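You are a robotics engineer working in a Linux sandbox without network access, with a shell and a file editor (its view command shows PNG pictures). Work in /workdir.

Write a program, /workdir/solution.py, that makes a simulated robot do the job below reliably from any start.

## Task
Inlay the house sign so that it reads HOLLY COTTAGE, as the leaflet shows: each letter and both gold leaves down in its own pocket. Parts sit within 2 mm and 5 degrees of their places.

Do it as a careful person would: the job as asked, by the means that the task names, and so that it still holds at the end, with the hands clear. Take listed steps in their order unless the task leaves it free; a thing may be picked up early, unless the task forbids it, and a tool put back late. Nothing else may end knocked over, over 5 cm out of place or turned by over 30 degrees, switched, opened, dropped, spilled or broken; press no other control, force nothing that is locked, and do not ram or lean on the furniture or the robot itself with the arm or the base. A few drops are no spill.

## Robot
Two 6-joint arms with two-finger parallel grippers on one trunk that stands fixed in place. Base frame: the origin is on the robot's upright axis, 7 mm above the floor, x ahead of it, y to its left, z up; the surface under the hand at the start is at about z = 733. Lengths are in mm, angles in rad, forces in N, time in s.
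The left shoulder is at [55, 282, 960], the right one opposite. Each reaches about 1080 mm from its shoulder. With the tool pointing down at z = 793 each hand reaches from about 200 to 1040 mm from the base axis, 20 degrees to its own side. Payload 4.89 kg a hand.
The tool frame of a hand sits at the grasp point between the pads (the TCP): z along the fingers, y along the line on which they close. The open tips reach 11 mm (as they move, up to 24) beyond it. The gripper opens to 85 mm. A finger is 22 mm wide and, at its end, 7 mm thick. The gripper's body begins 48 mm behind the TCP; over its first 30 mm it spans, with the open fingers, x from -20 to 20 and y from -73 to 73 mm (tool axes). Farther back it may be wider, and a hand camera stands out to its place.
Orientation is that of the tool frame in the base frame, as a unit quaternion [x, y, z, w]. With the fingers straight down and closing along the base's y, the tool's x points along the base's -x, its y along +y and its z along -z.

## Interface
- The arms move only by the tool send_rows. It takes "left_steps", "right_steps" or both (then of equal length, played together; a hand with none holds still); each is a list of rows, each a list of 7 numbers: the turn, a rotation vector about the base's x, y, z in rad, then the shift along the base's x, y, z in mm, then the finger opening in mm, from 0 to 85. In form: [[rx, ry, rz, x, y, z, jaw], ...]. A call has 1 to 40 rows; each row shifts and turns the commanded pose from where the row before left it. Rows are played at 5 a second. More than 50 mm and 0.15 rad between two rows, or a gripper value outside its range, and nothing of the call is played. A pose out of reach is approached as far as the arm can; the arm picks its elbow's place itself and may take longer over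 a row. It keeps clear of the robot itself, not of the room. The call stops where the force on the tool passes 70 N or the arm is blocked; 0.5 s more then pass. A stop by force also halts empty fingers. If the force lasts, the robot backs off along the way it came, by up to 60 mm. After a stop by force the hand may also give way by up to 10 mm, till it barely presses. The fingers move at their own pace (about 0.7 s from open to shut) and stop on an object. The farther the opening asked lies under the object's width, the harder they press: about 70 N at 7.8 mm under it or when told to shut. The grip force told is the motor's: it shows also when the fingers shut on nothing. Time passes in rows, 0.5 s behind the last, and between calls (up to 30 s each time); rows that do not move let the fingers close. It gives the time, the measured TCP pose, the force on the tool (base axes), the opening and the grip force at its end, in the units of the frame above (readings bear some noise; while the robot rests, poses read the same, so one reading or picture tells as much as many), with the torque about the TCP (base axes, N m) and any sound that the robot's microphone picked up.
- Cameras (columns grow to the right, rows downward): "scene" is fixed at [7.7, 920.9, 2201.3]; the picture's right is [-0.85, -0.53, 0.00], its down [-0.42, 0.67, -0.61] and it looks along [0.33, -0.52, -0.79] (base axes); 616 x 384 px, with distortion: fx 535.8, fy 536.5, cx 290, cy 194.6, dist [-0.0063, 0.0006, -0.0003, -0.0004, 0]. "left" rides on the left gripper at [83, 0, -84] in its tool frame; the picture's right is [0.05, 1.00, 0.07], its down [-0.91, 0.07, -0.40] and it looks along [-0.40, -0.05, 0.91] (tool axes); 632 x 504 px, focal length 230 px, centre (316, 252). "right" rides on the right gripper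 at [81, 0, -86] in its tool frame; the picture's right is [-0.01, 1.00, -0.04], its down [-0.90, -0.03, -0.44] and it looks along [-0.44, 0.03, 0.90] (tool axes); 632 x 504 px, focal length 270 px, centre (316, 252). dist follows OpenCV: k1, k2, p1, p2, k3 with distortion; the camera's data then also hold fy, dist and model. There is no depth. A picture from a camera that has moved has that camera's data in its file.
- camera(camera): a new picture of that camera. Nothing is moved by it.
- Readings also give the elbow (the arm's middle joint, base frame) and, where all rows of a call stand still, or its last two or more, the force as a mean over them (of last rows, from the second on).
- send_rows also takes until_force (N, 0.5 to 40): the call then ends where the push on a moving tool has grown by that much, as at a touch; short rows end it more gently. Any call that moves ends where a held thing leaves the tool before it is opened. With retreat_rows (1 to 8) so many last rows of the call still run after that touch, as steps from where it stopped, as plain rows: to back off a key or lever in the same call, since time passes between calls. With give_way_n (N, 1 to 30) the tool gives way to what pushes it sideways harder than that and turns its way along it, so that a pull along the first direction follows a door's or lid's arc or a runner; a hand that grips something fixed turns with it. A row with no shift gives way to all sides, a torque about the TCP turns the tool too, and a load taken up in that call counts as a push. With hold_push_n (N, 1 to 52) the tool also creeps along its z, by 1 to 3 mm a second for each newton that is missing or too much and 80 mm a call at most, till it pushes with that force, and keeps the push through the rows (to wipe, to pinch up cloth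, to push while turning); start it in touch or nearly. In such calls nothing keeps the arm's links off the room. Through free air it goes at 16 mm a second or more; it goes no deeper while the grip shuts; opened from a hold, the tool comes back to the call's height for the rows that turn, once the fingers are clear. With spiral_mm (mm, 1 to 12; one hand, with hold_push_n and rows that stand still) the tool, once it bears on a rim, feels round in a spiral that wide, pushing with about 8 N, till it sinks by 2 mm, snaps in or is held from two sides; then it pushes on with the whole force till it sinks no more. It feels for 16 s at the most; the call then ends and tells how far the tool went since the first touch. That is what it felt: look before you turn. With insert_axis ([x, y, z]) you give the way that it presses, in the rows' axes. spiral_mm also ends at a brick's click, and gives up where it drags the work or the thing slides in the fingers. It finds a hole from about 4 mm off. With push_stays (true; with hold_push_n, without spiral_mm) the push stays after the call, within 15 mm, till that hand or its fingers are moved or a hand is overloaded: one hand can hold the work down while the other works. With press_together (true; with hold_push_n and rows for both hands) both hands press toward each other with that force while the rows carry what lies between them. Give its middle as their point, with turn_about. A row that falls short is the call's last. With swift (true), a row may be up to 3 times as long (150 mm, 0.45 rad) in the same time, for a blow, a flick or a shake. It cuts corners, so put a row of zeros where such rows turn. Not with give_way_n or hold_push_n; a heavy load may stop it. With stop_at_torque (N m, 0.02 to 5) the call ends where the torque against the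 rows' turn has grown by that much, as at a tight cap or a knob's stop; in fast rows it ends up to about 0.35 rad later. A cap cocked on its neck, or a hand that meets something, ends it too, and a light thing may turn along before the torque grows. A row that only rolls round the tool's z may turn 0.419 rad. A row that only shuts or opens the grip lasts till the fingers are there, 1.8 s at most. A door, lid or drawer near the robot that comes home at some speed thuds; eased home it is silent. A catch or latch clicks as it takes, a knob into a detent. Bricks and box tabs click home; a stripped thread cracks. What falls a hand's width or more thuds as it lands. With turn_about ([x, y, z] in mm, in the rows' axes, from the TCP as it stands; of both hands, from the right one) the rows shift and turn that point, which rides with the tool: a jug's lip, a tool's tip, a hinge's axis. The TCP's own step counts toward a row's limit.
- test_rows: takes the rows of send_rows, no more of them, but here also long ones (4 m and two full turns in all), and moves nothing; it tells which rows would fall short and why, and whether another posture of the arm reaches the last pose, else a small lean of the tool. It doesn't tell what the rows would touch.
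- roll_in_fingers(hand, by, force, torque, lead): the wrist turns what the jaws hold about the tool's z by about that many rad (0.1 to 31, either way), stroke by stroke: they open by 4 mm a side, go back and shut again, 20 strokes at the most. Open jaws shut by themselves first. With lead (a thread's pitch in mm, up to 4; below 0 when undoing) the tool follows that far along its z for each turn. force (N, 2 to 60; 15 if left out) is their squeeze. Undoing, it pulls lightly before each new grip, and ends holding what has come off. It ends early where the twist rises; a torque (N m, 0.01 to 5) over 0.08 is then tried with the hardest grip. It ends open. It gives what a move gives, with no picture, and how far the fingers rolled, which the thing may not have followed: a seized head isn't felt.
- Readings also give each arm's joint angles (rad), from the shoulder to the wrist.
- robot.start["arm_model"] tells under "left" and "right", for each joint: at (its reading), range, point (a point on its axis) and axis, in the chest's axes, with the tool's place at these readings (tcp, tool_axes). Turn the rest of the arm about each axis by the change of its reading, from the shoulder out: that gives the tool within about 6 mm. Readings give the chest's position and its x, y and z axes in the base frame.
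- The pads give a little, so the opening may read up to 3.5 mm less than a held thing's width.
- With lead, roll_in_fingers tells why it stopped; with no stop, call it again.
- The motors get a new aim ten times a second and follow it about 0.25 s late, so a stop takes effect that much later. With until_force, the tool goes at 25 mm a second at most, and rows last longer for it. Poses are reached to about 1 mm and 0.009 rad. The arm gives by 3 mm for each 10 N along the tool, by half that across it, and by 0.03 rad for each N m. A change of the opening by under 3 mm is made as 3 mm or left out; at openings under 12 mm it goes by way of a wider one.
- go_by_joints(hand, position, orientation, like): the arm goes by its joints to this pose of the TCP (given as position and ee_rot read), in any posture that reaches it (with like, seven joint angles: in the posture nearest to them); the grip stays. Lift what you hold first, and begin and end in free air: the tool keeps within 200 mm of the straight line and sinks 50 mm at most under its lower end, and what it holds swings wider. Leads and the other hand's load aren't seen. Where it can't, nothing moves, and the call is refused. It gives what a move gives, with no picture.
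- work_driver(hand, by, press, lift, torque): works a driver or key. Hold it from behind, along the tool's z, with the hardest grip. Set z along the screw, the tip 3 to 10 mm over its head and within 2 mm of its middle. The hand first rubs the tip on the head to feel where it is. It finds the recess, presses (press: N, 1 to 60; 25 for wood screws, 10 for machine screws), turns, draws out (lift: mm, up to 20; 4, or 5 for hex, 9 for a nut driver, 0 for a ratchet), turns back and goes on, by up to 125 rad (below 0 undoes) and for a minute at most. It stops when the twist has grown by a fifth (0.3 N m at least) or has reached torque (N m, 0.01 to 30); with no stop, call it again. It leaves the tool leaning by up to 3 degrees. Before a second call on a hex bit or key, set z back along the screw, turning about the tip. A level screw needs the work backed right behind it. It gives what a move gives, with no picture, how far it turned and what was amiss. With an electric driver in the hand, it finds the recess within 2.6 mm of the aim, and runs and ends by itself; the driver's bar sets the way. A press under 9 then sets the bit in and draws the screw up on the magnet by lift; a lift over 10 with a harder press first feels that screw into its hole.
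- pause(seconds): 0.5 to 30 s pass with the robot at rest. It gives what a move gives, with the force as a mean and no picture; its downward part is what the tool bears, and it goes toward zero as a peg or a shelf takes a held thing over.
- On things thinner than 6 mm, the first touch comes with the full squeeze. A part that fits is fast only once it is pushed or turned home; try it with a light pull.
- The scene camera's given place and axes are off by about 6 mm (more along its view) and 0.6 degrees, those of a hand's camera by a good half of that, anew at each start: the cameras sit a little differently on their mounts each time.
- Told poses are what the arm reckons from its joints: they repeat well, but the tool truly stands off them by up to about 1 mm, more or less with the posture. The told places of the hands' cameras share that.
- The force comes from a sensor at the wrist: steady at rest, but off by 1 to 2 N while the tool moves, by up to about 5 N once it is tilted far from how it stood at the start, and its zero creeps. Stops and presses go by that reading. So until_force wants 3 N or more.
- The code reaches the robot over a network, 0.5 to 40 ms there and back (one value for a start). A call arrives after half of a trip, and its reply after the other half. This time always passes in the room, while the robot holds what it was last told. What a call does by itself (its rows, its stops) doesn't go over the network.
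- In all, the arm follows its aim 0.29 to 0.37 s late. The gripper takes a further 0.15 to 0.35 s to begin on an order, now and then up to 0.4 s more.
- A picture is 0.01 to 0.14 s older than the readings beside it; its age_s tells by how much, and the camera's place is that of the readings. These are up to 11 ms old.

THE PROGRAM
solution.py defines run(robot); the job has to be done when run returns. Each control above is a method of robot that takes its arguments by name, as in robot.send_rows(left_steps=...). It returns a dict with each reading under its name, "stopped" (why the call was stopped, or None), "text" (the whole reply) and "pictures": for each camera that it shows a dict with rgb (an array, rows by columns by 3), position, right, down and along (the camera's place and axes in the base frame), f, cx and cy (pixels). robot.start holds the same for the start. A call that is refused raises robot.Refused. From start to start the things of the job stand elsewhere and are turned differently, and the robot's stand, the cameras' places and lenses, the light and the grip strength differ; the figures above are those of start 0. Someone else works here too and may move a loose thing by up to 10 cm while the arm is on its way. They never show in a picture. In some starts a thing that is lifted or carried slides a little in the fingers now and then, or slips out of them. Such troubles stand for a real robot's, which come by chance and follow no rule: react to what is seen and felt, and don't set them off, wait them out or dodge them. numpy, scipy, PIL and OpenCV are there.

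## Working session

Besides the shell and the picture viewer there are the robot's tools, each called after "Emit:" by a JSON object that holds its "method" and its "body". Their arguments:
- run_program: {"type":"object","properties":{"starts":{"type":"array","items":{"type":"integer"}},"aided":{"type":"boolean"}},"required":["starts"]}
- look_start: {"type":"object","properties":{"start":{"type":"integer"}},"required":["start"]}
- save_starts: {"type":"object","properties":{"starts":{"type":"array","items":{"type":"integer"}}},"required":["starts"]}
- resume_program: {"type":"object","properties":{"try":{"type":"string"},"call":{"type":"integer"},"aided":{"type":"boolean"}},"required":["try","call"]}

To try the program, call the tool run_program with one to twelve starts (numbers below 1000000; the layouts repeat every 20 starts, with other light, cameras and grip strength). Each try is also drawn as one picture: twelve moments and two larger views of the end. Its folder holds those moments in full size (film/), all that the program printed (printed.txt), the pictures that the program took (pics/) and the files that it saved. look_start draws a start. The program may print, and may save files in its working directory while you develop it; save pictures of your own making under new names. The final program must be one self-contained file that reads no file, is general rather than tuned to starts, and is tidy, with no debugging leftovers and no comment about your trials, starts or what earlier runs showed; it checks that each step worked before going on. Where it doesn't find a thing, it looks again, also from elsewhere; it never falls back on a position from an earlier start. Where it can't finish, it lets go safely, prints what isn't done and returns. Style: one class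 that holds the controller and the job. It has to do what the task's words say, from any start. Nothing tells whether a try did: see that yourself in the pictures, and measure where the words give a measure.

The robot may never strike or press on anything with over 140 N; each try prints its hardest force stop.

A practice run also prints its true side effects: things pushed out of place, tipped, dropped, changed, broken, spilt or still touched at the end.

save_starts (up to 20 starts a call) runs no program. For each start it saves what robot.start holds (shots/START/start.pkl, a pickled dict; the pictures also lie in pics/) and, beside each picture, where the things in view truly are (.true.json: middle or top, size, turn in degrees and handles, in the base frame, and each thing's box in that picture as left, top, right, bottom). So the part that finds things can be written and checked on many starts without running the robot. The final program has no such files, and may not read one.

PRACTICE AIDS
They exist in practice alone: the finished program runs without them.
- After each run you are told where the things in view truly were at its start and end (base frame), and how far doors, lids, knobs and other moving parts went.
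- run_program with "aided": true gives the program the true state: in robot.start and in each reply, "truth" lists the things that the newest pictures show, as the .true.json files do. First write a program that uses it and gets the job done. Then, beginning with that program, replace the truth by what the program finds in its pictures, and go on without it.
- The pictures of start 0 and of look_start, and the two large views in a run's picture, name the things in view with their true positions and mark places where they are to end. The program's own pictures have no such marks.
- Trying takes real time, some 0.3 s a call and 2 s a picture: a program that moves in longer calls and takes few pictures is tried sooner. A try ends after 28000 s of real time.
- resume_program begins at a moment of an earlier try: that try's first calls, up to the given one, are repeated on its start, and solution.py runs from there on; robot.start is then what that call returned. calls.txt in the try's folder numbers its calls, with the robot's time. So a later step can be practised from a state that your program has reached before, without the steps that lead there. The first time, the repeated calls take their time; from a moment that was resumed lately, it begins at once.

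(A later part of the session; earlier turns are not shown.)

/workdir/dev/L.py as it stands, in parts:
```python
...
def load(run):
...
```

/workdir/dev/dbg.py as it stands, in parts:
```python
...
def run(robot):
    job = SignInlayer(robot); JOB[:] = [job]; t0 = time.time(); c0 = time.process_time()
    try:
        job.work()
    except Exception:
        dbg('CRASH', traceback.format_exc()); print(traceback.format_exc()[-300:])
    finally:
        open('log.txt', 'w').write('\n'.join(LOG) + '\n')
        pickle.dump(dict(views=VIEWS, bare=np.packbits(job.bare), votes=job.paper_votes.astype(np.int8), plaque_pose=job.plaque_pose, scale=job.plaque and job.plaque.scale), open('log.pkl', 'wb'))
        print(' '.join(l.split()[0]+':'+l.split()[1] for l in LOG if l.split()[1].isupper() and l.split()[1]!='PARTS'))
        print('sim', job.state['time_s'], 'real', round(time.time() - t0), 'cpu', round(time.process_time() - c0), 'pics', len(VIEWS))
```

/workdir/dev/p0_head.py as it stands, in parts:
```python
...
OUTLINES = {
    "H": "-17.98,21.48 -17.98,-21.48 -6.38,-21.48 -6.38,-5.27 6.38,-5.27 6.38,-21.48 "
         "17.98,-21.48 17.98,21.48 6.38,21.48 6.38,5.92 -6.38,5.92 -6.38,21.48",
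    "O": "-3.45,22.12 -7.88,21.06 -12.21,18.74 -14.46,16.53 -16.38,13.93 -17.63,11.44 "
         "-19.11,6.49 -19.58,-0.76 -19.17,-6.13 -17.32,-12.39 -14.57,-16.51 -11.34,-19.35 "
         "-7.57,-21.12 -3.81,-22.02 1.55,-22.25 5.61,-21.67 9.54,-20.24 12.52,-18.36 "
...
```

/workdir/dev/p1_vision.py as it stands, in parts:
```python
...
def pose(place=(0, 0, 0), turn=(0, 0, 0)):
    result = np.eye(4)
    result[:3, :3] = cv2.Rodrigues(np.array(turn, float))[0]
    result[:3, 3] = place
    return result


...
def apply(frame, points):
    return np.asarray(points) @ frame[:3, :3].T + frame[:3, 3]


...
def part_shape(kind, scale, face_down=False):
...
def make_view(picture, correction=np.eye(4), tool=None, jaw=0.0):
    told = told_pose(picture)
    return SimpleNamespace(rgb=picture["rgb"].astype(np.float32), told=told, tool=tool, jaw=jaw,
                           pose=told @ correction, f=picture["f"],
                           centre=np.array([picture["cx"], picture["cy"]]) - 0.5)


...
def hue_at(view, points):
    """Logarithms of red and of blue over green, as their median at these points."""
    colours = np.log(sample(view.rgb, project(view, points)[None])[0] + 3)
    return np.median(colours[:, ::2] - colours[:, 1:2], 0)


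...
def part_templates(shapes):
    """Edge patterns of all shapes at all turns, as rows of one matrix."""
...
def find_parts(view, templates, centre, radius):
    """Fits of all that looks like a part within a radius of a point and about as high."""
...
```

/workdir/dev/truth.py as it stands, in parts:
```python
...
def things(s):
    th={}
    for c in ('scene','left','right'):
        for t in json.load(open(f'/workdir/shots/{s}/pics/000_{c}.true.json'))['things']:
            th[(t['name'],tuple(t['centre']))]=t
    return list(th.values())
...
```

```bash
cd /workdir/dev && cat p2_ctrl.py
```

```text
class SignInlayer:
    """Drives both arms and does the job."""

    def __init__(self, robot):
        self.robot = robot
        self.state = robot.start
        self.hands = [self.describe_hand("left", 1), self.describe_hand("right", -1)]
        self.plaque = self.plaque_pose = self.leaflet = self.templates = None
        self.parts = []
        self.setbacks = []
        self.phantoms = []
        self.ground = grid(CHART_LOW, CHART_HIGH, CHART_STEP)
        self.bare = np.zeros(self.ground.shape[:2], bool)

    def describe_hand(self, name, side):
        base = np.add(self.state["chest position"], self.state["arm_model"][name]["point"][0])
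        hand = SimpleNamespace(name=name, side=side, base=base, jaw=OPEN, parked=False,
                               correction=np.eye(4), level=None, wood=None, table=None,
                               readings=1, views=[])
        hand.aim = self.tool(hand)
        hand.mount = inv(hand.aim) @ told_pose(self.state["pictures"][name])
        return hand

    # ------------------------------------------------------------------------------ the arms

    def tool(self, hand):
        turn = Rotation.from_quat(self.state[hand.name + "_ee_rot"]).as_rotvec()
        return pose(self.state[hand.name + "_position"], turn)

    def width(self, hand):
        return self.state[hand.name + "_width"]

    def holds(self, hand):
        return self.width(hand) > hand.jaw + SQUEEZE / 2

    @staticmethod
    def reach_left(hand, tool):
        """By how much the arm could stretch beyond this pose of the tool."""
        x, y, z = apply(tool, (0, 0, -242)) - hand.base
        out = np.sqrt(max(0, x * x + y * y - 133.5 ** 2))
        return 812 - np.hypot(out - 100 * abs(tool[2, 2]), z)

    @staticmethod
    def heading(hand, place):
        """Direction of the arm's plane; with the tool at this yaw the wrist is in mid-range."""
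        x, y = place[:2] - hand.base[:2]
        return np.arctan2(y, x) + hand.side * np.arcsin(min(1, 133.5 / np.hypot(x, y)))

    def wrist(self, hand, tool):
        return wrap(yaw_of(tool @ DOWN) - self.heading(hand, tool[:3, 3]))

    def send(self, hand, rows, **options):
        """Plays rows and keeps track of the commanded pose; tells whether the tool arrived."""
        rows = [[float(value) for value in row] for row in rows]
        self.state = self.robot.send_rows(**{hand.name + "_steps": rows}, **options)
        hand.jaw, hand.parked = rows[-1][6], False
        for row in rows:
            place = hand.aim[:3, 3]
            hand.aim = pose(place + row[3:6], row[:3]) @ pose(-place) @ hand.aim
        lag = offset(hand.aim, self.tool(hand))
        arrived = not self.state["stopped"] and norm(lag[:3]) < 9 and norm(lag[3:]) < 0.04
        if not arrived and not options or 'limit' in (self.state["stopped"] or ''): dbg('  BLOCKED', hand.name, lag, (self.state["stopped"] or '')[:110], self.tool(hand)[:3, 3])  #DBG
        if "hold_push_n" in options:
            push = self.state[hand.name + "_ft_force"][2] * (not self.state["stopped"])
            hand.aim[:3, 3] = raised(self.tool(hand), -ARM_GIVE * push)[:3, 3]
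            hand.readings = 0
        elif "until_force" in options and not arrived:
            way = np.array(rows[0][3:6]) / norm(rows[0][3:6])
            hand.aim[:3, 3] += way * (way @ (self.tool(hand) - hand.aim)[:3, 3])
            hand.readings = min(hand.readings, 3)
        elif not arrived:
            hand.aim, hand.readings = self.tool(hand), 0
        return arrived

    def settle(self, hand):
        """At rest in free air: averages the readings into what is known of the commanded pose."""
        lag = offset(hand.aim, self.tool(hand))
        if norm(lag[:3]) > 2.5: dbg('  resync', lag[:3], hand.readings)  #DBG
        hand.readings = hand.readings + 1 if norm(lag[:3]) < 2.5 else 1
        hand.aim = hand.aim @ pose(lag[:3] / hand.readings, lag[3:] / hand.readings)

    def poses_between(self, hand, start, end, pace):
        """Steps of a straight move that turns the wrist the way its range allows."""
        ends = []
        for tool in (start, end):
            yaw = self.heading(hand, tool[:3, 3]) + self.wrist(hand, tool)
            ends.append(np.r_[tool[:3, 3], yaw, offset(flat((0, 0, 0), yaw) @ DOWN, tool)[3:]])
        change = ends[1] - ends[0]
        count = max(norm(change[:3]) / pace, (abs(change[3]) + norm(change[4:])) / 0.14, 1)
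        return [flat(step[:3], step[3]) @ DOWN @ pose(turn=step[4:])
                for step in np.linspace(*ends, int(np.ceil(count)) + 1)[1:]]

    def path(self, hand, targets, pace=45):
        return [tool for start, end in zip([hand.aim, *targets], targets)
                for tool in self.poses_between(hand, start, end, pace)]

    def move(self, hand, *targets, jaw=None, pace=45, rest=0, **options):
        """Moves the tool through these poses; tells whether it arrived."""
        jaw = hand.jaw if jaw is None else jaw
        path = self.path(hand, targets, pace)
        rows = [[*Rotation.from_matrix(after[:3, :3] @ before[:3, :3].T).as_rotvec(),
                 *(after - before)[:3, 3], jaw] for before, after in zip([hand.aim] + path, path)]
        rows += [[0] * 6 + [jaw]] * rest
        return all(self.send(hand, rows[first:first + 40], **options)
                   for first in range(0, len(rows), 40))

    def travel(self, hand, target, jaw=None):
        """Moves the tool over everything on the table, and round the leaflet, to a pose."""
        height = self.plaque_pose[2, 3] + TRAVEL_HEIGHT
        up, over = (at_height(tool, max(height, tool[2, 3])) for tool in (hand.aim, target))
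        routes = [[up, over]]
        for back in (60, 120, 180, 240):
            limit = max(380, max(up[0, 3], over[0, 3]) - back)
            routes.append([up, *(pose((min(0, limit - tool[0, 3]), 0, 0)) @ tool
                                 for tool in (up, over)), over])
        gaps = [min(map(self.leaflet_gap, self.path(hand, route, 20))) for route in routes]
        route = next(route for route, gap in zip(routes, gaps) if gap >= min(20, max(gaps) - 2))
        if len(route) > 2: dbg('  detour', np.round(gaps))  #DBG
        arrived = self.move(hand, *route, target, jaw=jaw, rest=2)
        self.settle(hand)
        return arrived

    def set_jaw(self, hand, jaw):
        self.send(hand, [[0] * 6 + [jaw]] * 3)

    def park(self, hand):
        if not hand.parked:
            tool = flat(hand.base + (300, 130 * hand.side, 40), 0) @ DOWN
            if self.plaque is None:
                self.move(hand, tool)
            else:
                self.move(hand, raised(hand.aim, np.clip(tool[2, 3] - 100 - hand.aim[2, 3], 0, 60)))
                self.travel(hand, tool)
            hand.parked = True

    def use(self, hand):
        """Makes way for this hand and takes the plaque's height as this arm reckons it."""
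        for other in self.hands:
            if other is not hand:
                self.park(other)
        if hand.level is not None:
            self.plaque_pose = at_height(self.plaque_pose, hand.level)

    # ------------------------------------------------------------------------------ the cameras

    def look(self, hand):
        picture = self.robot.camera(camera=hand.name)["pictures"][hand.name]
        tool = told_pose(picture) @ inv(hand.mount)
        return keep(self, hand, make_view(picture, hand.correction, tool, self.width(hand)))  #DBG
        return make_view(picture, hand.correction, tool, self.width(hand))

    def viewpoint(self, hand, target, height, yaw):
        """A safe pose within reach that puts the camera about this high over a target."""
        ahead = hand.mount[0, 3] - 0.14 * height
        place = target + (ahead * np.cos(yaw), ahead * np.sin(yaw), height + hand.mount[2, 3])
        inward = (hand.base[:2] - place[:2]) / norm(hand.base[:2] - place[:2])
        place[:2] += inward * max(0, 20 - self.reach_left(hand, flat(place, yaw) @ DOWN))
        tools = [flat(place - (back, 0, 0), yaw) @ DOWN for back in range(0, 300, 10)]
        return max(tools, key=lambda tool: min(20, self.leaflet_gap(tool)))

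    def look_at(self, hand, target, height, turn=0.0):
        self.use(hand)
        yaw = self.heading(hand, target) + turn
        self.travel(hand, self.viewpoint(hand, target, height, yaw), OPEN)
        return self.look(hand)

    def nearer_hand(self, place):
        return min(self.hands, key=lambda hand: norm(place[:2] - hand.base[:2]))

    # ------------------------------------------------------------------------------ the plaque

    def overviews(self):
        """Pictures of the whole table, first those at hand and then from other places."""
        for hand in self.hands:
            yield make_view(self.robot.start["pictures"][hand.name], tool=hand.aim, jaw=OPEN)
        for aside in (50, 300):
            for hand in self.hands:
                self.use(hand)
                place = (600, aside * hand.side, ROUGH_TABLE_HEIGHT + 330)
                self.move(hand, flat(place, 0) @ DOWN, rest=2)
                yield self.look(hand)

    def locate_plaque(self):
        z = ROUGH_TABLE_HEIGHT + PLAQUE_THICKNESS
        for view in self.overviews():
            quality, frame, scale = find_plaque(view, z, np.arange(0.85, 1.11, 0.05))
            dbg('plaque', quality, frame[:3, 3], scale)  #DBG
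            if quality > 0.65:
                eye = view.pose[2, 3]
                self.plaque = plaque_shape(scale * (eye - z) / (eye - frame[2, 3]))
                middle = unproject(view, project(view, frame[:3, 3]), z)
                self.plaque_pose = flat(middle, yaw_of(frame))
                return
        raise RuntimeError("the plaque was not found")

    def sight_plaque(self, hand, height, turn):
        """Looks at the plaque: the camera's told pose and the plaque's pose in it, or None."""
        view = self.look_at(hand, self.plaque_pose[:3, 3], height, turn)
        frame, quality = fit_plaque(view, self.plaque, self.plaque_pose, PLAQUE_ANYWHERE,
                                    (14, 9, 6, 4, 2.5, 1.5))
        if quality < 0.6:
            frame = find_plaque(view, self.plaque_pose[2, 3], [self.plaque.scale])[1]
        frame, quality = fit_plaque(view, self.plaque, frame, PLAQUE_ANYWHERE, (2.5, 1.5, 1.5))
        if quality < 0.6:
            return None
        self.plaque_pose = levelled(frame)
        self.chart(hand, view)
        floors = np.vstack([apply(raised(frame, -2) @ pocket.pose, pocket.shape.face)
                            for pocket in self.plaque.pockets])
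        hand.wood = hue_at(view, floors[in_sight(view, floors)])
        hand.views.append(view)
        return view.told, inv(view.pose) @ frame

    def touch_plaque(self, hand):
        """Feels the height of the plaque's top between the two rows of pockets."""
        tools = [self.plaque_pose @ pose((x, BETWEEN_ROWS * self.plaque.scale, tip_length(0))) @ way
                 for x in (0, -60, 60, -120, 120) for way in (DOWN, DOWN @ HALF_TURN)]
        tool = min(tools, key=lambda tool: round(self.strain(hand, tool), 0))
        self.travel(hand, raised(tool, 22), jaw=0)
        self.move(hand, raised(tool, -22), pace=2, until_force=4)
        level = self.tool(hand)[2, 3] - tip_length(0) if self.state["stopped"] else None
        self.move(hand, raised(hand.aim, TRAVEL_HEIGHT))
        return level

    def calibrate(self, hand):
        """Finds how the hand's camera sits, and the plaque's size, from pictures and a touch."""
        for _ in range(4):
            sightings = [self.sight_plaque(hand, height, turn)
                         for height, turn in ((310, 0), (190, 1.8), (170, 0), (190, -1.8))]
            if sightings.count(None) > 1:
                continue
            _, self.plaque_pose, _, misfit = adjust_camera(sightings, self.plaque_pose)
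            dbg('calib0', misfit, self.plaque_pose[:3, 3])  #DBG
            level = self.touch_plaque(hand) if misfit < 4 else None
            if level is None:
                continue
            sightings.append(self.sight_plaque(hand, 270, -0.9))
            correction, frame, growth, misfit = adjust_camera(sightings, self.plaque_pose, level)
            dbg('calib', hand.name, offset(np.eye(4), correction), frame[:3, 3], str(round(self.plaque.scale * growth, 4)), misfit)  #DBG
            if misfit < 4:
                hand.correction, hand.level = correction, level
                self.plaque, self.plaque_pose = plaque_shape(self.plaque.scale * growth), frame
                return
        raise RuntimeError(f"the {hand.name} camera could not be calibrated on the plaque")

    def track_plaque(self, view, held=()):
        """Follows small shifts of the plaque; tells whether the picture shows it there."""
        frame, quality = fit_plaque(view, self.plaque, self.plaque_pose, PLAQUE_NEARBY,
                                    covered=[*self.inlaid(), *self.parts, *held])
        dbg('  plaque', fmt(offset(self.plaque_pose, frame)), quality)  #DBG
        if quality > 0.6:
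            self.plaque_pose = at_height(levelled(frame), self.plaque_pose[2, 3])
        return quality > 0.6

    def review_plaque(self, hand):
        """Finds the plaque again from above, wherever it has been moved, and gives the picture."""
        self.use(hand)
        middle = self.plaque_pose[:3, 3]
        for height, turn in ((230, 0), (300, 1.2), (340, -1.2)):
            yaw = self.heading(hand, middle) + turn
            self.travel(hand, self.viewpoint(hand, middle, height, yaw))
            view = self.look(hand)
            if self.track_plaque(view):
                return view
            quality, frame, _ = find_plaque(view, middle[2], [self.plaque.scale])
            if quality > 0.25:
                self.plaque_pose = at_height(levelled(frame), middle[2])
                if self.track_plaque(view):
                    return view
        raise RuntimeError("the plaque was not found again")

    def seat(self, pocket):
        """Pose of a part that is down in this pocket."""
        height = (PART_THICKNESS - POCKET_DEPTH) * self.plaque.scale
        return raised(self.plaque_pose @ pocket.pose, height)

    def inlaid(self):
        return [SimpleNamespace(shape=pocket.shape, pose=self.seat(pocket))
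                for pocket in self.plaque.pockets if pocket.filled]

    def plaque_rim(self):
        return apply(self.plaque_pose, in_space(self.plaque.rim))[:, :2]

    def plaque_gap(self, place):
        """Distance from the plaque's rim, below zero over the plaque."""
        return -cv2.pointPolygonTest(self.plaque_rim().astype(np.float32), tuple(place[:2]), True)

    # ------------------------------------------------------------------------------ the table

    def table_height(self):
        return self.plaque_pose[2, 3] - PLAQUE_THICKNESS * self.plaque.scale

    def chart(self, hand, view):
        """Notes where a picture shows bare table."""
        colour = table_colour(view, self.plaque_rim(), self.table_height())
        hand.table = hand.table if colour is None else colour
        if hand.table is not None:
            ground = in_space(self.ground, self.table_height())
            near = in_sight(view, ground) & (norm(ground - view.pose[:3, 3], axis=-1) < 480)
            self.bare[near] = bare_table(view, ground, hand.table)[near]

    def locate_leaflet(self):
        """Finds the leaflet in the calibration pictures, so that the hands can keep off it."""
        views = []
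        for hand in self.hands:
            for view in hand.views + [make_view(self.robot.start["pictures"][hand.name])]:
                view.pose = view.told @ hand.correction
                views.append(view)
        for hand, turn in product(self.hands[::-1], (2.6, -2.6)):
            self.leaflet = find_leaflet(views, self.table_height())
            dbg('leaflet', self.leaflet and (self.leaflet.pose[:2, 3], self.leaflet.half))  #DBG
            if self.leaflet and self.leaflet.half > 150:
                return
            place = self.plaque_pose[:3, 3] + (100, 80 * hand.side, 0)
            views.append(self.look_at(hand, place, 370, turn))

    def leaflet_gap(self, tool):
        """How far a hand at this pose keeps from the leaflet."""
        if self.leaflet is None:
            return np.inf
        border = max(30, LEAFLET_WIDTH - 2 * self.leaflet.half)
        gaps = leaflet_gaps(self.leaflet, apply(tool, HAND_BALLS[:, :3]), border)
        return min(gaps - HAND_BALLS[:, 3])

    def is_loose_part(self, hand, fit):
        """Tells a loose part from a pocket, an inlaid part, print and chance edges."""
        view = fit.views[0]
        hue = hue_at(view, apply(fit.pose, fit.shape.face)) - hand.wood
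        low, high = GOLD if fit.kind == LEAF else CREAM
        sight = np.linspace(view.pose[:3, 3], fit.pose[:3, 3], 30)
        printed = self.leaflet and leaflet_gaps(self.leaflet, sight, 10).min() < 0
        sunk = self.plaque_gap(fit.pose[:3, 3]) < -5 and fit.pose[2, 3] < self.plaque_pose[2, 3] + 6
        inlaid = any(distance(fit.pose, part.pose) < 15 and fit.pose[2, 3] < part.pose[2, 3] + 9
                     for part in self.inlaid())
        doubts = sum(other.kind == fit.kind and distance(fit.pose, other.pose) < 15
                     for other in self.phantoms)
        return ((low < hue).all() and (hue < high).all() and not (printed or sunk or inlaid)
                and fit.quality > 0.8 + 0.05 * doubts)

    def scan(self, hand, view, centre, radius):
        """Adds the parts that a picture shows round a point, and about as high, to those known."""
        found = distinct([fit for fit in find_parts(view, self.templates, centre, radius)
                          if self.is_loose_part(hand, fit)])
        dbg('  scan', view.n, ' '.join(f"{f.kind}{'~' * f.shape.face_down}({f.pose[0, 3]:.0f},{f.pose[1, 3]:.0f},{f.pose[2, 3] - self.table_height():.0f}|{f.quality:.2f},{f.match:.2f})" for f in found))  #DBG
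        self.parts = found + [part for part in self.parts
                              if not any(overlap(part, fit) for fit in found)]
        return found

    def survey(self, hand, place):
        """Looks for parts on the table round a place."""
        place = in_space(place[:2], self.table_height() + PART_THICKNESS * self.plaque.scale + 3)
        view = self.look_at(hand, place, 240)
        self.chart(hand, view)
        self.scan(hand, view, place, 290)

    def search(self, hand, place, turn=0.0):
        """Looks for parts round a place, on the table as well as on the plaque."""
        levels = np.array([self.table_height() + 3, self.plaque_pose[2, 3] + 3])
        levels += PART_THICKNESS * self.plaque.scale
        view = self.look_at(hand, in_space(place[:2], levels[1]), 180, turn)
        self.chart(hand, view)
        for z in levels[::-1]:
            self.scan(hand, view, in_space(place[:2], z), 200)

    def loose(self, kind):
        return [part for part in self.parts if part.kind == kind]

    def find(self, kind):
        """Searches from ever more places till a part of this kind is known."""
        places = [self.plaque_pose[:3, 3] + (ahead, aside * side, 0)
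                  for ahead, aside in SEARCH_PLACES for side in (1, -1)]
        for turn in (0.0, 2.0):
            for place in places:
                if self.loose(kind):
                    return True
                place[0] = max(place[0], 380)
                self.search(self.nearer_hand(place), place, turn)
        return bool(self.loose(kind))
```

```bash
cd /workdir/dev && cat p3_job.py
```

```text
    # ------------------------------------------------------------------------------ planning

    def strain(self, hand, tool):
        """How awkward a pose is for an arm; infinite if it can't work there."""
        reach = min(self.reach_left(hand, raised(tool, lift)) for lift in (0, TRAVEL_HEIGHT))
        wrist, gap = abs(self.wrist(hand, tool)), self.leaflet_gap(tool)
        if reach < 8 or wrist > WRIST_RANGE or gap < -15:
            return np.inf
        failures = sum(2 + (other is hand) for other, failed in self.setbacks
                       if distance(failed, tool) < 15 and abs(failed[:3, 1] @ tool[:3, 1]) > 0.97)
        return (max(0, 40 - reach) / 15 + max(0, wrist - 2.5) + wrist / 20 + max(0, 15 - gap) / 4
                + failures)

    def options(self, part, place):
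        """Every way for a hand to grip or let go of a part at a place, with its cost."""
        others = [other for other in self.parts + self.inlaid() if other is not part]
        rims = np.vstack([apply(self.plaque_pose, along_outline([self.plaque.rim], 2, 0)[0])]
                         + [apply(other.pose, other.shape.rim) for other in others])
        obstacles = rims[norm(rims - place[:3, 3], axis=1) < 60]
        options = []
        for grasp in grasps_of(part.shape):
            room = finger_room(place, grasp, obstacles)
            for hand in self.hands:
                cost = self.strain(hand, place @ grasp.tool) if room > 2 else np.inf
                cost += grasp.cost / 2 + max(0, 6 - room) + 0.2 * hand.parked
                options.append(SimpleNamespace(hand=hand, part=part, grasp=grasp, place=place,
                                               jaw=grasp.width + min(room, 8), cost=cost))
        return options

    def free_spots(self):
        """Bare places on the table where a part can be laid down, the handiest first."""
        room = CHART_STEP * cv2.distanceTransform(self.bare.astype(np.uint8), cv2.DIST_L2, 5)
        patches = cv2.connectedComponents((room > 15).astype(np.uint8))[1]
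        around = filled([(widened(self.plaque_rim(), 60) - CHART_LOW) / CHART_STEP], room.shape)
        roomy = (room > 48) & np.isin(patches, patches[around > 0])
        spots = [spot for spot in self.ground[::8, ::8][roomy[::8, ::8]]
                 if 370 < spot[0] < 800 and self.plaque_gap(spot) > 55
                 and all(norm(spot - part.pose[:2, 3]) > 80 for part in self.parts)]
        return sorted(spots, key=lambda spot: norm(spot - (500, 0)))[:20]

    def lay_down_plan(self, take, then=None):
        """Where to lay a part down so that the option given as then can be used on it next."""
        height = self.table_height() + take.part.shape.thickness
        places = [flat((*spot, height), yaw) for spot in self.free_spots()
                  for yaw in np.radians(np.arange(0, 360, 45))]
        costs = [sum(self.strain(way.hand, place @ way.grasp.tool) for way in (take, then) if way)
                 + index / 200 for index, place in enumerate(places)]
        if min(costs, default=np.inf) == np.inf:
            return []
        cost = take.cost + (then.cost if then else 20) + min(costs) + 5
        give = SimpleNamespace(place=places[np.argmin(costs)], jaw=take.grasp.width + 10)
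        return [SimpleNamespace(take=take, give=give, direct=False, cost=cost)]

    def plan(self, pocket):
        """The best next carry: into the pocket, to the table for a new grip, or to make room."""
        def cheapest(options):
            return min(options, key=lambda option: option.cost)

        plans = []
        for part in self.loose(pocket.kind):
            takes, gives = self.options(part, part.pose), self.options(part, self.seat(pocket))
            for take in takes:
                take.cost -= part.examiner is take.hand
            plans += [SimpleNamespace(take=take, give=give, direct=True, cost=take.cost + give.cost)
                      for take, give in zip(takes, gives)]
            if cheapest(plans).cost > 5:
                plans += self.lay_down_plan(cheapest(takes), cheapest(gives))
            if cheapest(plans).cost > 20:
                for other in self.parts:
                    if other is not part and distance(other.pose, part.pose) < 70:
                        plans += self.lay_down_plan(cheapest(self.options(other, other.pose)))
        best = cheapest(plans)
        dbg(' plan', best.take.hand.name, best.take.part.kind, best.take.part.pose[:2, 3].round(), 'sides', best.take.grasp.sides, 'gcost', best.take.grasp.cost, 'direct', best.direct, best.cost)  #DBG
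        return best if best.cost < np.inf else None

    # ------------------------------------------------------------------------------ handling

    def forget(self, part):
        self.parts = [other for other in self.parts if other is not part]

    def examine(self, take):
        """Looks at a part and its neighbours from above."""
        hand, part = take.hand, take.part
        self.use(hand)
        middle, yaw = part.pose[:3, 3], yaw_of(part.pose @ take.grasp.tool @ DOWN)
        self.travel(hand, self.viewpoint(hand, middle, 165, yaw), OPEN)
        view = self.look(hand)
        self.forget(part)
        if self.plaque_gap(middle) < 0 and not self.track_plaque(view, [part]):
            self.review_plaque(hand)
        self.chart(hand, view)
        found = self.scan(hand, view, middle, 135)
        for fit in found:
            if distance(fit.pose, part.pose) < 40:
                fit.examiner = hand
        if all(fit.kind != part.kind for fit in found):
            dbg('  PHANTOM')  #DBG
            self.phantoms.append(part)
            self.search(hand, middle)

    def measure(self, view, part):
        """Pose of a lying part from a close picture together with the one from above."""
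        close = fit_part([view], part.shape, part.pose, LYING, (6, 4, 3, 2))
        ways = [close.pose] + [close.pose @ HALF_TURN] * (part.kind in NEARLY_SYMMETRIC)
        fits = [fit_part([view, part.views[0]], part.shape, way, COCKED) for way in ways]
        fit = max(fits, key=lambda fit: fit.quality)
        dbg('  measure', view.n, fmt(offset(part.pose, fit.pose)), 'tilt', np.degrees(tilt_of(fit.pose)), 'h', fit.pose[2, 3] - self.table_height() - part.shape.thickness, close.quality, np.array([f.quality for f in fits]))  #DBG
        if tilt_of(fit.pose) < 0.045:
            fit = fit_part(fit.views, part.shape, levelled(fit.pose), LEVEL, (2, 1.5))
        return fit if min(fit.quality, close.quality) > 0.7 else None

    def pick(self, take):
        """Takes a last look at a part and grips it; gives its pose in the tool's frame, or None."""
        hand, grasp = take.hand, take.grasp
        over = pose((0, 0, HOVER_HEIGHT)) @ grasp.tool
        if not self.travel(hand, take.part.pose @ over, VIEWING_JAW):
            self.setbacks.append((hand, take.part.pose @ grasp.tool))
            return None
        view = self.look(hand)
        for pocket in self.plaque.pockets:
            if pocket.kind == take.part.kind and distance(self.seat(pocket), take.part.pose) < 5:
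                pocket.filled = self.shows_seated([view, take.part.views[0]], pocket)
                if pocket.filled:
                    return self.forget(take.part)
        part = self.measure(view, take.part)
        if part is None:
            dbg('  MEASURE FAILED')  #DBG
            self.phantoms.append(take.part)
            take.part.examiner = None
            return None
        change, take.part.pose = offset(take.part.pose, part.pose), part.pose
        if norm(change[:2]) > 5 or norm(change[3:]) > 0.2:
            return None
        take.part.examiner = None
        self.move(hand, part.pose @ over, jaw=take.jaw, rest=4)
        self.move(hand, part.pose @ grasp.tool, pace=5, until_force=6)
        if norm(offset(part.pose @ grasp.tool, self.tool(hand))[:3]) < 4:
            self.set_jaw(hand, grasp.width - SQUEEZE)
            dbg('  grip', grasp.width, self.width(hand), self.state[hand.name + '_grasp_force'], self.state[hand.name + '_ft_force'])  #DBG
            if abs(self.width(hand) - grasp.width) < 2.5:
                self.forget(take.part)
                miss = offset(part.pose @ grasp.tool, self.tool(hand))
                return pose(-miss[:3] * (1, 0, 1)) @ inv(grasp.tool)
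        dbg('  PICK FAILED', fmt(offset(part.pose @ grasp.tool, self.tool(hand))), self.state['stopped'])  #DBG
        self.setbacks.append((hand, part.pose @ grasp.tool))
        self.let_go(hand, take.jaw)
        return None

    def let_go(self, hand, jaw):
        """Takes the push off, opens the fingers a little and withdraws upward."""
        if hand.aim[2, 3] < self.tool(hand)[2, 3] - 0.7:
            self.move(hand, at_height(hand.aim, self.tool(hand)[2, 3]))
        self.set_jaw(hand, jaw)
        self.move(hand, raised(hand.aim, 22))
        self.move(hand, raised(hand.aim, 14), jaw=VIEWING_JAW, rest=3)
        self.settle(hand)

    def lose(self, hand, kind):
        """Looks for a part that has left the fingers."""
        dbg('  LOST', kind, hand.aim[:3, 3], self.width(hand), self.state['text'][-300:])  #DBG
        place, known = hand.aim[:3, 3], len(self.loose(kind))
        for turn in (0.0, 2.0, -2.0):
            self.search(hand, place, turn)
            if len(self.loose(kind)) > known:
                return

    def lay_down(self, take, give, grip):
        hand = take.hand
        self.travel(hand, raised(give.place, 30) @ inv(grip))
        if not self.holds(hand):
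            return self.lose(hand, take.part.kind)
        self.move(hand, raised(hand.aim, self.table_height() + take.part.shape.thickness - 6
                               - (hand.aim @ grip)[2, 3]), pace=4, until_force=5)
        take.part.pose = self.tool(hand) @ grip
        self.parts.append(take.part)
        self.let_go(hand, give.jaw)

    def lower(self, hand, grip, target):
        """Lowers the held part onto a place on the plaque's top, and on till it touches."""
        over = raised(target, 2) @ inv(grip)
        self.move(hand, at_height(over, hand.aim[2, 3] - 4))
        if self.move(hand, over, pace=5, until_force=5):
            miss = (self.tool(hand) @ grip - target)[:2, 3]
            dbg('  over', miss)  #DBG
            if norm(miss) > 1:
                self.move(hand, pose(in_space(-0.7 * miss)) @ over, rest=1)
            self.move(hand, raised(hand.aim, -13), pace=1.5, until_force=5)

    def insert(self, take, give, grip, pocket):
        """Carries a part to its pocket, feels it in, lets go and checks how it sits."""
        hand, shape = take.hand, pocket.shape
        depth = POCKET_DEPTH * self.plaque.scale

        def height():
            return (self.tool(hand) @ grip - self.seat(pocket))[2, 3]

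        for _ in range(3):
            self.travel(hand, raised(self.seat(pocket), 32) @ inv(grip))
            if not self.holds(hand):
                return self.lose(hand, shape.kind)
            view = self.look(hand)
            held = fit_held_part(view, shape, view.tool @ grip)
            slid = norm(offset(view.tool @ grip, held.pose)[:3]) > 1.6
            dbg('  SLID' if slid else '  held', view.n, fmt(offset(view.tool @ grip, held.pose)), held.quality, self.width(hand))  #DBG
            grip = inv(view.tool) @ held.pose
            if not self.track_plaque(view, [held]):
                dbg('  REVIEW')  #DBG
                self.review_plaque(hand)
                continue
            on_top = raised(self.seat(pocket), depth)
            if slid:
                # One picture leaves the part's distance open; a touch beside the pocket settles it.
                self.lower(hand, grip, pose(2.2 * view.tool[:3, 1]) @ on_top)
                dbg('  probe', height() - depth)  #DBG
                if abs(depth - height()) < 6:
                    grip = inv(view.tool) @ along_sight(view, held.pose, depth - height())
                continue
            self.lower(hand, grip, on_top)
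            dbg('  touch', (self.tool(hand) @ grip - self.seat(pocket))[:3, 3])  #DBG
            for options in ({}, {"spiral_mm": 2.5}):
                if 1.8 < height() < depth + 2.5 and self.holds(hand):
                    self.send(hand, [[0] * 6 + [hand.jaw]] * 8, hold_push_n=9,
                              insert_axis=[0, 0, -1], **options)
                    dbg('  spiral' if options else '  push', (self.tool(hand) @ grip - self.seat(pocket))[:3, 3], self.state[hand.name + '_ft_force'], (self.state['stopped'] or '')[30:50])  #DBG
            if height() < depth / 2:
                break
            dbg('  RETRY')  #DBG
        else:
            self.setbacks.append((hand, self.seat(pocket) @ take.grasp.tool))
            self.travel(hand, raised(self.seat(pocket), 32) @ inv(grip))
            self.lower(hand, grip, raised(self.seat(pocket), depth))
        self.let_go(hand, give.jaw)
        view = self.look(hand)
        part = SimpleNamespace(kind=shape.kind, shape=shape, pose=self.seat(pocket), examiner=None)
        pocket.filled = self.track_plaque(view, [part]) and self.shows_seated([view], pocket)
        if not pocket.filled:
            dbg('  UNSEATED', view.n)  #DBG
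            self.parts.append(part)

    def shows_seated(self, views, pocket):
        """Whether pictures show a part level, at full depth and squarely in this pocket."""
        seat = self.seat(pocket)
        seated = fit_part(views, pocket.shape, seat, IN_PLANE, (3, 2, 1.5))
        free = fit_part(views, pocket.shape, seat, COCKED, (6, 4, 3, 2, 1.5))
        miss = offset(seat, seated.pose)
        dbg('  seat', fmt(miss), seated.quality, 'free', fmt(offset(seat, free.pose)), free.quality)  #DBG
        return (seated.quality > max(0.72, free.quality - 0.08)
                and norm(miss[:2]) < 1.3 and abs(miss[5]) < 0.06)

    # ------------------------------------------------------------------------------ the job

    def prepare(self):
        self.locate_plaque()
        for hand in self.hands:
            self.calibrate(hand)
            self.templates = part_templates([part_shape(kind, self.plaque.scale)
                                             for kind in OUTLINES])
            for ahead, aside in SURVEY_PLACES:
                self.survey(hand, self.plaque_pose[:3, 3] + (ahead, aside * hand.side, 0))
        dbg('PARTS', ''.join(sorted(p.kind[0] for p in self.parts)))  #DBG

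    def inlay(self, pocket):
        dbg('==', pocket.kind)  #DBG
        for _ in range(16):
            if pocket.filled or not self.find(pocket.kind):
                return
            plan = self.plan(pocket)
            if plan is None:
                return
            if plan.take.part.examiner is not plan.take.hand:
                self.examine(plan.take)
                continue
            self.use(plan.take.hand)
            grip = self.pick(plan.take)
            if grip is not None and plan.direct:
                self.insert(plan.take, plan.give, grip, pocket)
            elif grip is not None:
                self.lay_down(plan.take, plan.give, grip)

    def work(self):
        self.prepare()
        for pocket in self.plaque.pockets:
            self.inlay(pocket)
        for hand in self.hands:
            self.park(hand)
        print("Not done:", [pocket.kind for pocket in self.plaque.pockets if not pocket.filled])


def run(robot):
    SignInlayer(robot).work()
```

```bash
cd /workdir && ls runs/ && ls runs/010_start13 && grep -n "== leaf" runs/010_start13/log.txt && awk '$1>500' runs/010_start13/log.txt | cut -c1-250 | head -120
```

```text
002_start0
003_start0
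005_start0
006_start2
007_start1
007_start14
007_start6
007_start8
008_start14
008_start8
009_start0
009_start1
009_start11
009_start13
009_start14
009_start3
009_start5
009_start6
010_start0
010_start13
010_start6
calls.txt
film
film.png
log.txt
pics
printed.txt
solution.py
176:  545 == leaf
188:  572 == leaf
  510  plan left E [490. -33.] sides 0 gcost 0.00 direct True 0.51
  520   scan 65 E(490,-33,15|0.98,0.86)
  520  plan left E [490. -33.] sides 0 gcost 0.00 direct True -0.89
  522   measure 66 [ 0.19 -0.07  0.8  -0.2   0.4   0.14] tilt 1.72 h -0.26 0.86 [0.88]
  528   grip 41.82 41.60 17.10 [1.0, -1.4, 1.0]
  532   held 67 [-0.8  -0.06  0.   -0.   -0.    0.09] 0.79 41.60
  532   plaque [-0.06  0.1  -0.    0.   -0.    0.  ] 0.85
  535   over [ 0.17 -1.08]
  538   touch [ 0.37 -0.28  3.82]
  540   push [ 0.37 -0.18 -0.68] [-1.5, 0.1, 7.1] 
  545   plaque [ 0.05  0.01  0.02  0.   -0.   -0.01] 0.90
  545   seat [ 0.25 -0.39 -0.   -0.    0.    0.4 ] 0.96 free [ 0.2  -0.39 -0.08 -0.28  0.08  0.51] 0.97
  545 == leaf
  545  plan left leaf [925. 455.] sides -11 gcost 0.00 direct True 0.09
  551   scan 69 leaf(924,454,27|0.89,0.73)
  551  plan left leaf [924. 454.] sides -11 gcost 0.00 direct True -0.91
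  554   measure 70 [ 0.11  0.13 -1.29 -6.44  7.38  0.6 ] tilt 13.14 h 10.12 0.85 [0.89 0.76]
  559   grip 26.28 26.40 18.40 [0.7, -1.0, 1.5]
  563   held 71 [-0.8  -0.01  0.    0.01  0.   -0.04] 0.80 26.40
  563   plaque [ 0.83  0.6  -0.03  0.   -0.    0.  ] 0.97
  566   over [-0.5   0.19]
  568   touch [-0.4   0.19 -0.42]
  572   plaque [ 0.24 -0.07  0.04  0.   -0.    0.02] 1.00
  572   seat [ 0.46 -0.39  0.   -0.    0.    0.16] 0.98 free [ 1.45 -0.52  1.51 -0.08 -0.05  0.15] 0.99
  572 == leaf
  572  plan right leaf [ 856. -316.] sides 11 gcost 0.00 direct False 5.34
  583   scan 73 leaf(856,-316,23|0.99,0.83)
  583  plan right leaf [ 856. -316.] sides 11 gcost 0.00 direct False 4.34
  586   measure 74 [ 0.16  0.   -0.98  0.05  0.69  0.04] tilt 0.20 h 6.68 0.98 [0.98 0.82]
  591   grip 26.27 26.40 17.70 [0.3, 0.3, 0.4]
  602  plan left leaf [443.  64.] sides 11 gcost 0.00 direct True 0.51
  613   scan 75 
  613   PHANTOM
  617   scan 76 
  617   scan 76 
  623   scan 77 
  623   scan 77 
  633   scan 78 
  633   scan 78 
  643   scan 79 
  643   scan 79 
  655   scan 80 C(835,-21,43|0.87,0.50) L(839,12,41|0.81,0.46)
  655   scan 80 
  666   scan 81 
  666   scan 81 
  678   scan 82 
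  678   scan 82 
  687   resync [0.71 0.59 2.36] 13
  687   scan 83 
  687   scan 83 
  696   scan 84 
  696   scan 84 
  705   scan 85 
  705   scan 85 leaf(444,65,18|0.93,0.41)
  705  plan left leaf [444.  65.] sides 11 gcost 0.00 direct True 0.12
  711   scan 86 
  711   PHANTOM
  715   scan 87 
  715   scan 87 
  721   scan 88 
  721   scan 88 
  731   scan 89 
  731   scan 89 
  742   scan 90 
  742   scan 90 
  753   scan 91 L(839,11,41|0.80,0.43)
  753   scan 91 
  765   scan 92 
  765   scan 92 
  776   scan 93 
  776   scan 93 
  783   resync [0.6 0.4 2.7] 18
  786   scan 94 
  786   scan 94 
  794   scan 95 
  794   scan 95 
  803   scan 96 
  803   scan 96 leaf(444,66,18|0.93,0.37)
  803  plan left leaf [444.  66.] sides 11 gcost 0.00 direct True 0.12
  809   scan 97 
  809   PHANTOM
  814   scan 98 
  814   scan 98 
  819   scan 99 
  819   scan 99 
  829   scan 100 
  829   scan 100 
  840   scan 101 
  840   scan 101 
  851   scan 102 L(839,12,41|0.81,0.45)
  851   scan 102 
  863   scan 103 
  863   scan 103 
  874   scan 104 
  874   scan 104 
  884   scan 105 
  884   scan 105 
  892   scan 106 
  892   scan 106 
  901   scan 107 
  901   scan 107 
  911   scan 108 
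  911   scan 108 leaf(443,64,15|0.98,0.80)
  911  plan left leaf [443.  64.] sides 11 gcost 0.00 direct True 0.52
  922   scan 109 
  922   PHANTOM
  926   scan 110 
  926   scan 110 
  932   scan 111 
  932   scan 111 
  942   scan 112 
  942   scan 112 
  953   scan 113 
  953   scan 113 
  964   scan 114 
  964   scan 114 
  976   scan 115 
  976   scan 115 
  987   scan 116 
  987   scan 116 
```

```bash
cd /workdir/dev && cat L.py show.py truth.py t_h.py; ls
```

```text
import sys,glob,pickle,json; sys.path.insert(0,'/workdir/dev')
from V import *
from truth import *
def load(run):
    d=pickle.load(open(f'/workdir/runs/{run}/log.pkl','rb'))
    files=sorted([f for f in glob.glob(f'/workdir/runs/{run}/pics/*.png') if not f.split('/')[-1].startswith('000')],key=lambda f:int(f.split('/')[-1].split('_')[0]))
    d['files']=files
    def view(i):
        v=SimpleNamespace(**d['views'][i])
        if 'jpg' in d['views'][i]: v.rgb=cv2.imdecode(v.jpg,1).astype(np.float32)
        else: v.rgb=cv2.imread(files[i-len(d['views'])  if i>=0 else i])[...,::-1].astype(np.float32)
        return v
    d['view']=view
    return SimpleNamespace(**d)
def draw(img,v,shape,P,col=(0,255,0),k=1,o=(0,0)):
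    for r in shape.rings:
        p=(project(v,apply(P,in_space(r)))-o+.5)*k-.5
        cv2.polylines(img,[np.round(p*16).astype(np.int32)],True,col,1,cv2.LINE_AA,4)
def save(name,img): cv2.imwrite('/workdir/out/'+name,np.clip(img,0,255).astype(np.uint8)[...,::-1])
def sheet(tiles,n):
    tiles=tiles+[np.zeros_like(tiles[0])]*(-len(tiles)%n)
    return np.vstack([np.hstack(tiles[i:i+n]) for i in range(0,len(tiles),n)])
from L import *
run=sys.argv[1]; R=load(run); ids=[int(a) for a in sys.argv[3:]]; k=float(sys.argv[2]); tiles=[]
for i in ids:
    v=R.view(i); img=cv2.resize(v.rgb,None,fx=k,fy=k,interpolation=cv2.INTER_AREA if k<1 else cv2.INTER_CUBIC); img=(255*(img.clip(0,255)/255)**.8).astype(np.uint8)
    cv2.putText(img,f'{i} {v.hand} t={v.t:.0f}',(5,15),0,.5,(0,255,255)); tiles.append(img)
save('a.png',sheet(tiles,min(len(tiles),max(1,int(1900/632/k)))))
import json,pickle
def things(s):
    th={}
    for c in ('scene','left','right'):
        for t in json.load(open(f'/workdir/shots/{s}/pics/000_{c}.true.json'))['things']:
            th[(t['name'],tuple(t['centre']))]=t
    return list(th.values())
def start(s): return pickle.load(open(f'/workdir/shots/{s}/start.pkl','rb'))
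def kind(t): return 'leaf' if 'leaf in' in t['name'] else t['name'][7].upper()
from L import *
import itertools
tiles=[]
for a in sys.argv[1:]:
    run,i=a.split(':'); i=int(i)
    lines=open(f'../runs/{run}/log.txt').read().split('\n'); n=[k for k,l in enumerate(lines) if f'SLID {i} ' in l or f'held {i} ' in l][0]
    pl=[l for l in lines[:n] if ' plan ' in l][-1].split(); kind_=pl[3]; sd=int(pl[pl.index('sides')+1]); gc=float(pl[pl.index('gcost')+1])
    R=load(run); v=R.view(i); sh=part_shape(kind_,R.scale); best=[]
    for g in [g for g in grasps_of(sh) if g.sides==sd and abs(g.cost-gc)<.02]:
        P=v.tool@inv(g.tool); A=flat((0,0,0),np.radians(sd))
        if tilt_of(P)>.05: continue
        for dx,pit,dz in itertools.product((-5,-2.5,0,2.5,5),(-.2,-.1,0,.1,.2),(0,-3)):
            f=fit_part([v],sh,P@A@pose((dx,0,dz),(0,pit,0))@inv(A),(5,5,.3,.3,.3,.3),(3,2,1.5),held=True); best.append((f.quality,f,P))
    q,f,P=max(best,key=lambda b:b[0]); print(run,i,kind_,sd,fmt(offset(P@A,f.pose@A)),round(q,2))
    c=project(v,P[:3,3]).astype(int)-(65,70); k=3
    img=cv2.resize(v.rgb[c[1]:c[1]+125,c[0]:c[0]+130],None,fx=k,fy=k,interpolation=cv2.INTER_CUBIC); img=(255*(img.clip(0,255)/img.max())**.7).astype(np.uint8)
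    draw(img,v,sh,f.pose,(0,255,0),k,c); tiles.append(img)
save('a.png',sheet(tiles,3))
L.py
V.py
ba.py
ba2.py
dbg.py
ed.py
exp1.py
explore_base.py
geo.py
leaf.py
list.py
mk.sh
model.py
outlines.txt
p0_head.py
p1_vision.py
p2_ctrl.py
p3_job.py
parts.py
poly.py
show.py
show_held.py
t_col.py
t_h.py
t_leaflet.py
t_lf.py
t_map.py
t_plq.py
t_reach.py
t_sv.py
truth.py
vis0.py
```

```bash
cd /workdir && sed -i 's/ votes=job.paper_votes.astype(np.int8),/ leaflet=job.leaflet and vars(job.leaflet), wood={h.name: h.wood for h in job.hands}, table={h.name: h.table for h in job.hands},/' dev/dbg.py && ls runs/010_start13/pics | grep png | sort -n | wc -l; ls runs/010_start13/pics | grep png | sort -n | sed -n '1,5p;76,84p'; head -30 runs/010_start13/log.txt | cut -c1-250
```

```text
122
000_left.png
000_right.png
000_scene.png
005_left.png
008_left.png
356_left.png
360_right.png
362_right.png
375_left.png
377_left.png
379_left.png
384_right.png
388_left.png
392_right.png
    0 plaque 0.77 [814.55  67.32 755.67] 1.00
   21 calib0 0.76 [801.77  68.79 766.42]
   40 calib left [-1.05 -5.97  6.63  0.   -0.   -0.  ] [801.78  68.83 756.12] 0.9728 0.78
   44   scan 5 C(749,300,21|0.97,0.89) H(618,360,16|0.99,0.82) T(597,264,19|0.98,0.82) O(800,338,22|0.98,0.79) L(791,429,23|0.96,0.76)
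   49   scan 6 O(800,337,22|0.98,0.96) O(897,307,23|0.98,0.94) L(792,428,24|0.99,0.88) leaf(925,455,24|0.90,0.62)
   73 calib0 0.73 [802.16  68.85 754.22]
   90 calib right [-3.66 -0.85 -7.13 -0.    0.   -0.  ] [802.13  68.82 756.72] 0.9734 0.74
   93   scan 12 T(630,-256,18|0.99,0.87) L(816,-237,22|0.99,0.83) Y(609,-330,17|0.97,0.84) G(733,-214,21|0.98,0.82) leaf(856,-316,22|0.98,0.73) A(861,-200,23|0.95,0.76) E(801,-317,22|0.94,0.78)
   97   scan 13 E(801,-317,22|0.99,0.87) L(817,-236,22|0.99,0.85) leaf(856,-316,24|0.99,0.85) A(862,-200,23|0.97,0.81)
   97 PARTS ACEGHLLOOTTYll
   97 == H
   97  plan left H [618. 360.] sides 90 gcost 0.00 direct True 0.46
  108   scan 14 H(617,360,15|0.96,0.87) T(597,263,16|0.98,0.82)
  108  plan left H [617. 360.] sides 90 gcost 0.00 direct True -0.94
  112   measure 15 [ 0.02  0.05  0.74 -0.13  0.49 -0.16] tilt 1.00 h 0.14 0.93 [0.91 0.86]
  117   grip 35.00 34.40 16.80 [-0.3, -1.3, 1.3]
  120   held 16 [-0.11  0.   -0.   -0.01 -0.   -0.32] 0.70 34.40
  120   plaque [ 0.3   0.49 -0.16  0.   -0.01  0.2 ] 0.81
  123   over [ 0.03 -0.7 ]
  125   touch [ 0.33 -0.9   0.14]
  130   plaque [-0.22 -0.09 -0.03  0.01 -0.03  0.04] 0.78
  130   seat [-0.37 -0.01  0.    0.    0.    0.25] 0.97 free [-0.33  0.08  0.13  0.26  0.28  0.25] 0.96
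  130 == O
  130  plan left O [897. 307.] sides 0 gcost 0.00 direct True 0.13
  133   scan 18 O(800,337,22|0.97,0.96) O(897,307,22|0.97,0.94)
  133  plan left O [897. 307.] sides 0 gcost 0.00 direct True -0.87
  137   measure 19 [ 0.08  0.01 -0.72  0.56 -0.88  0.31] tilt 0.36 h 6.13 0.96 [0.96]
  142   grip 43.30 43.20 18.10 [1.0, -0.8, 0.8]
  145   held 20 [ 0.26  0.2   0.01  0.   -0.01 -0.52] 0.86 43.20
  145   plaque [-0.12  0.32  0.03  0.   -0.01  0.  ] 0.89
```

```bash
cd /workdir && grep -n "^SQUEEZE\|def set_jaw" -A1 runs/010_start13/solution.py; grep "grip" runs/010_start0/log.txt | head -5; grep grip runs/010_start6/log.txt | head -5;  grep grip runs/009_start0/log.txt | head -5; grep -n "^SQUEEZE\|def set_jaw" -A1 runs/009_start0/solution.py runs/007_start1/solution.py;  grep grip runs/007_start1/log.txt | head -5; sed -n 30,45p runs/010_start13/calls.txt | cut -c1-200
```

```text
120:SQUEEZE = 10.0
121-FINGER_WIDTH, FINGER_THICKNESS = 22.0, 7.5
--
829:    def set_jaw(self, hand, jaw):
830-        self.send(hand, [[0] * 6 + [jaw]] * 3)
  105   grip 42.93 42.50 60.40 [-0.6, 0.1, 0.4]
  129   grip 44.44 43.90 60.40 [-0.9, 0.3, 0.9]
  153   grip 42.93 42.80 57.80 [0.0, 0.8, 1.1]
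  185   grip 42.93 42.80 56.50 [-0.1, -0.3, 1.1]
  215   grip 42.93 42.80 56.90 [0.4, 0.1, 1.0]
  100   grip 37.91 37.50 53.30 [-0.2, -0.3, 0.2]
  125   grip 39.25 38.90 55.50 [0.2, -0.1, 0.1]
  149   grip 37.91 37.50 55.20 [0.2, 0.4, 0.9]
  179   grip 37.91 37.50 52.20 [0.5, 0.4, 0.4]
  212   grip 37.91 37.50 53.40 [-0.2, -0.2, 0.5]
  102   grip 42.95 42.80 57.90 [-1.0, 1.4, 5.7]
  130   grip 44.46 43.90 60.30 [-0.9, 1.1, 1.1]
  155   grip 42.95 42.80 57.90 [0.0, 0.5, 0.8]
  183   grip 42.95 42.80 56.00 [0.4, -0.6, 0.5]
  214   grip 42.95 42.80 56.40 [0.3, 0.1, 1.1]
runs/009_start0/solution.py:118:SQUEEZE = 10.0
runs/009_start0/solution.py-119-FINGER_WIDTH, FINGER_THICKNESS = 22.0, 7.5
--
runs/009_start0/solution.py:759:    def set_jaw(self, hand, jaw):
runs/009_start0/solution.py-760-        self.send(hand, [[0] * 6 + [jaw]] * 3)
--
runs/007_start1/solution.py:110:SQUEEZE = 6.5
runs/007_start1/solution.py-111-FINGER_WIDTH, FINGER_THICKNESS = 22.0, 7.5
--
runs/007_start1/solution.py:724:    def set_jaw(self, hand, jaw):
runs/007_start1/solution.py-725-        self.send(hand, [[0] * 6 + [jaw]] * 3)
30 79.9 s send_rows
31 83.2 s send_rows
32 84.3 s send_rows
33 89.9 s send_rows
34 89.9 s camera
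35 93.0 s send_rows
36 93.0 s camera
37 97.4 s send_rows
38 97.4 s camera
39 100.5 s send_rows
40 105.0 s send_rows
41 108.5 s send_rows
42 108.5 s camera
43 111.5 s send_rows
44 111.5 s camera
45 113.2 s send_rows
```

View /workdir/runs/010_start13/pics/375_left.png

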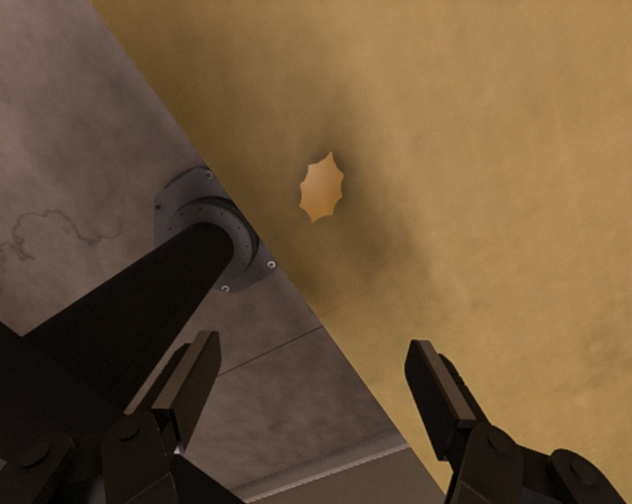

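```bash
cd /workdir/dev && cat > t_a.py <<'E'
from L import *
def pv(run,name):
    d=json.load(open(f'../runs/{run}/pics/{name}.json')); d['rgb']=cv2.imread(f'../runs/{run}/pics/{name}.png')[...,::-1]
    return d
d=pv('010_start13','375_left'); print({k:v for k,v in d.items() if k!='rgb'})
v=make_view(d,pose((-1.05,-5.97,6.63)))
T=part_templates([part_shape(k,.973) for k in OUTLINES])
for f in find_parts(v,T,np.array([443,64,749.]),135): print(f.kind,f.pose[:3,3],f.quality,f.match,hue_at(v,apply(f.pose,f.shape.face)))
import collections
c=collections.Counter(t['name'] for s in range(40) for t in things(s)); print(c)
E
python3 t_a.py
```

```text
{'position': [451.3, 85.9, 913.3], 'right': [0.8618, -0.5072, 0.0129], 'down': [-0.4703, -0.789, 0.3954], 'along': [-0.1903, -0.3467, -0.9185], 'f': 252.0, 'cx': 316.0, 'cy': 252.0, 'age_s': 0.107}
leaf [443.06  63.43 748.48] 0.9804881118877686 0.7011247 [ 0.34 -0.55]
leaf [443.15  63.65 749.16] 0.8233782885817881 0.672167 [ 0.34 -0.55]
Counter({'letter o inlay': 80, 'letter l inlay': 80, 'letter t inlay': 80, 'holly leaf inlay': 80, 'house sign plaque': 40, 'letter h inlay': 40, 'letter y inlay': 40, 'letter c inlay': 40, 'letter a inlay': 40, 'letter g inlay': 40, 'letter e inlay': 40, 'first letter board': 22, 'second letter board': 18})
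```

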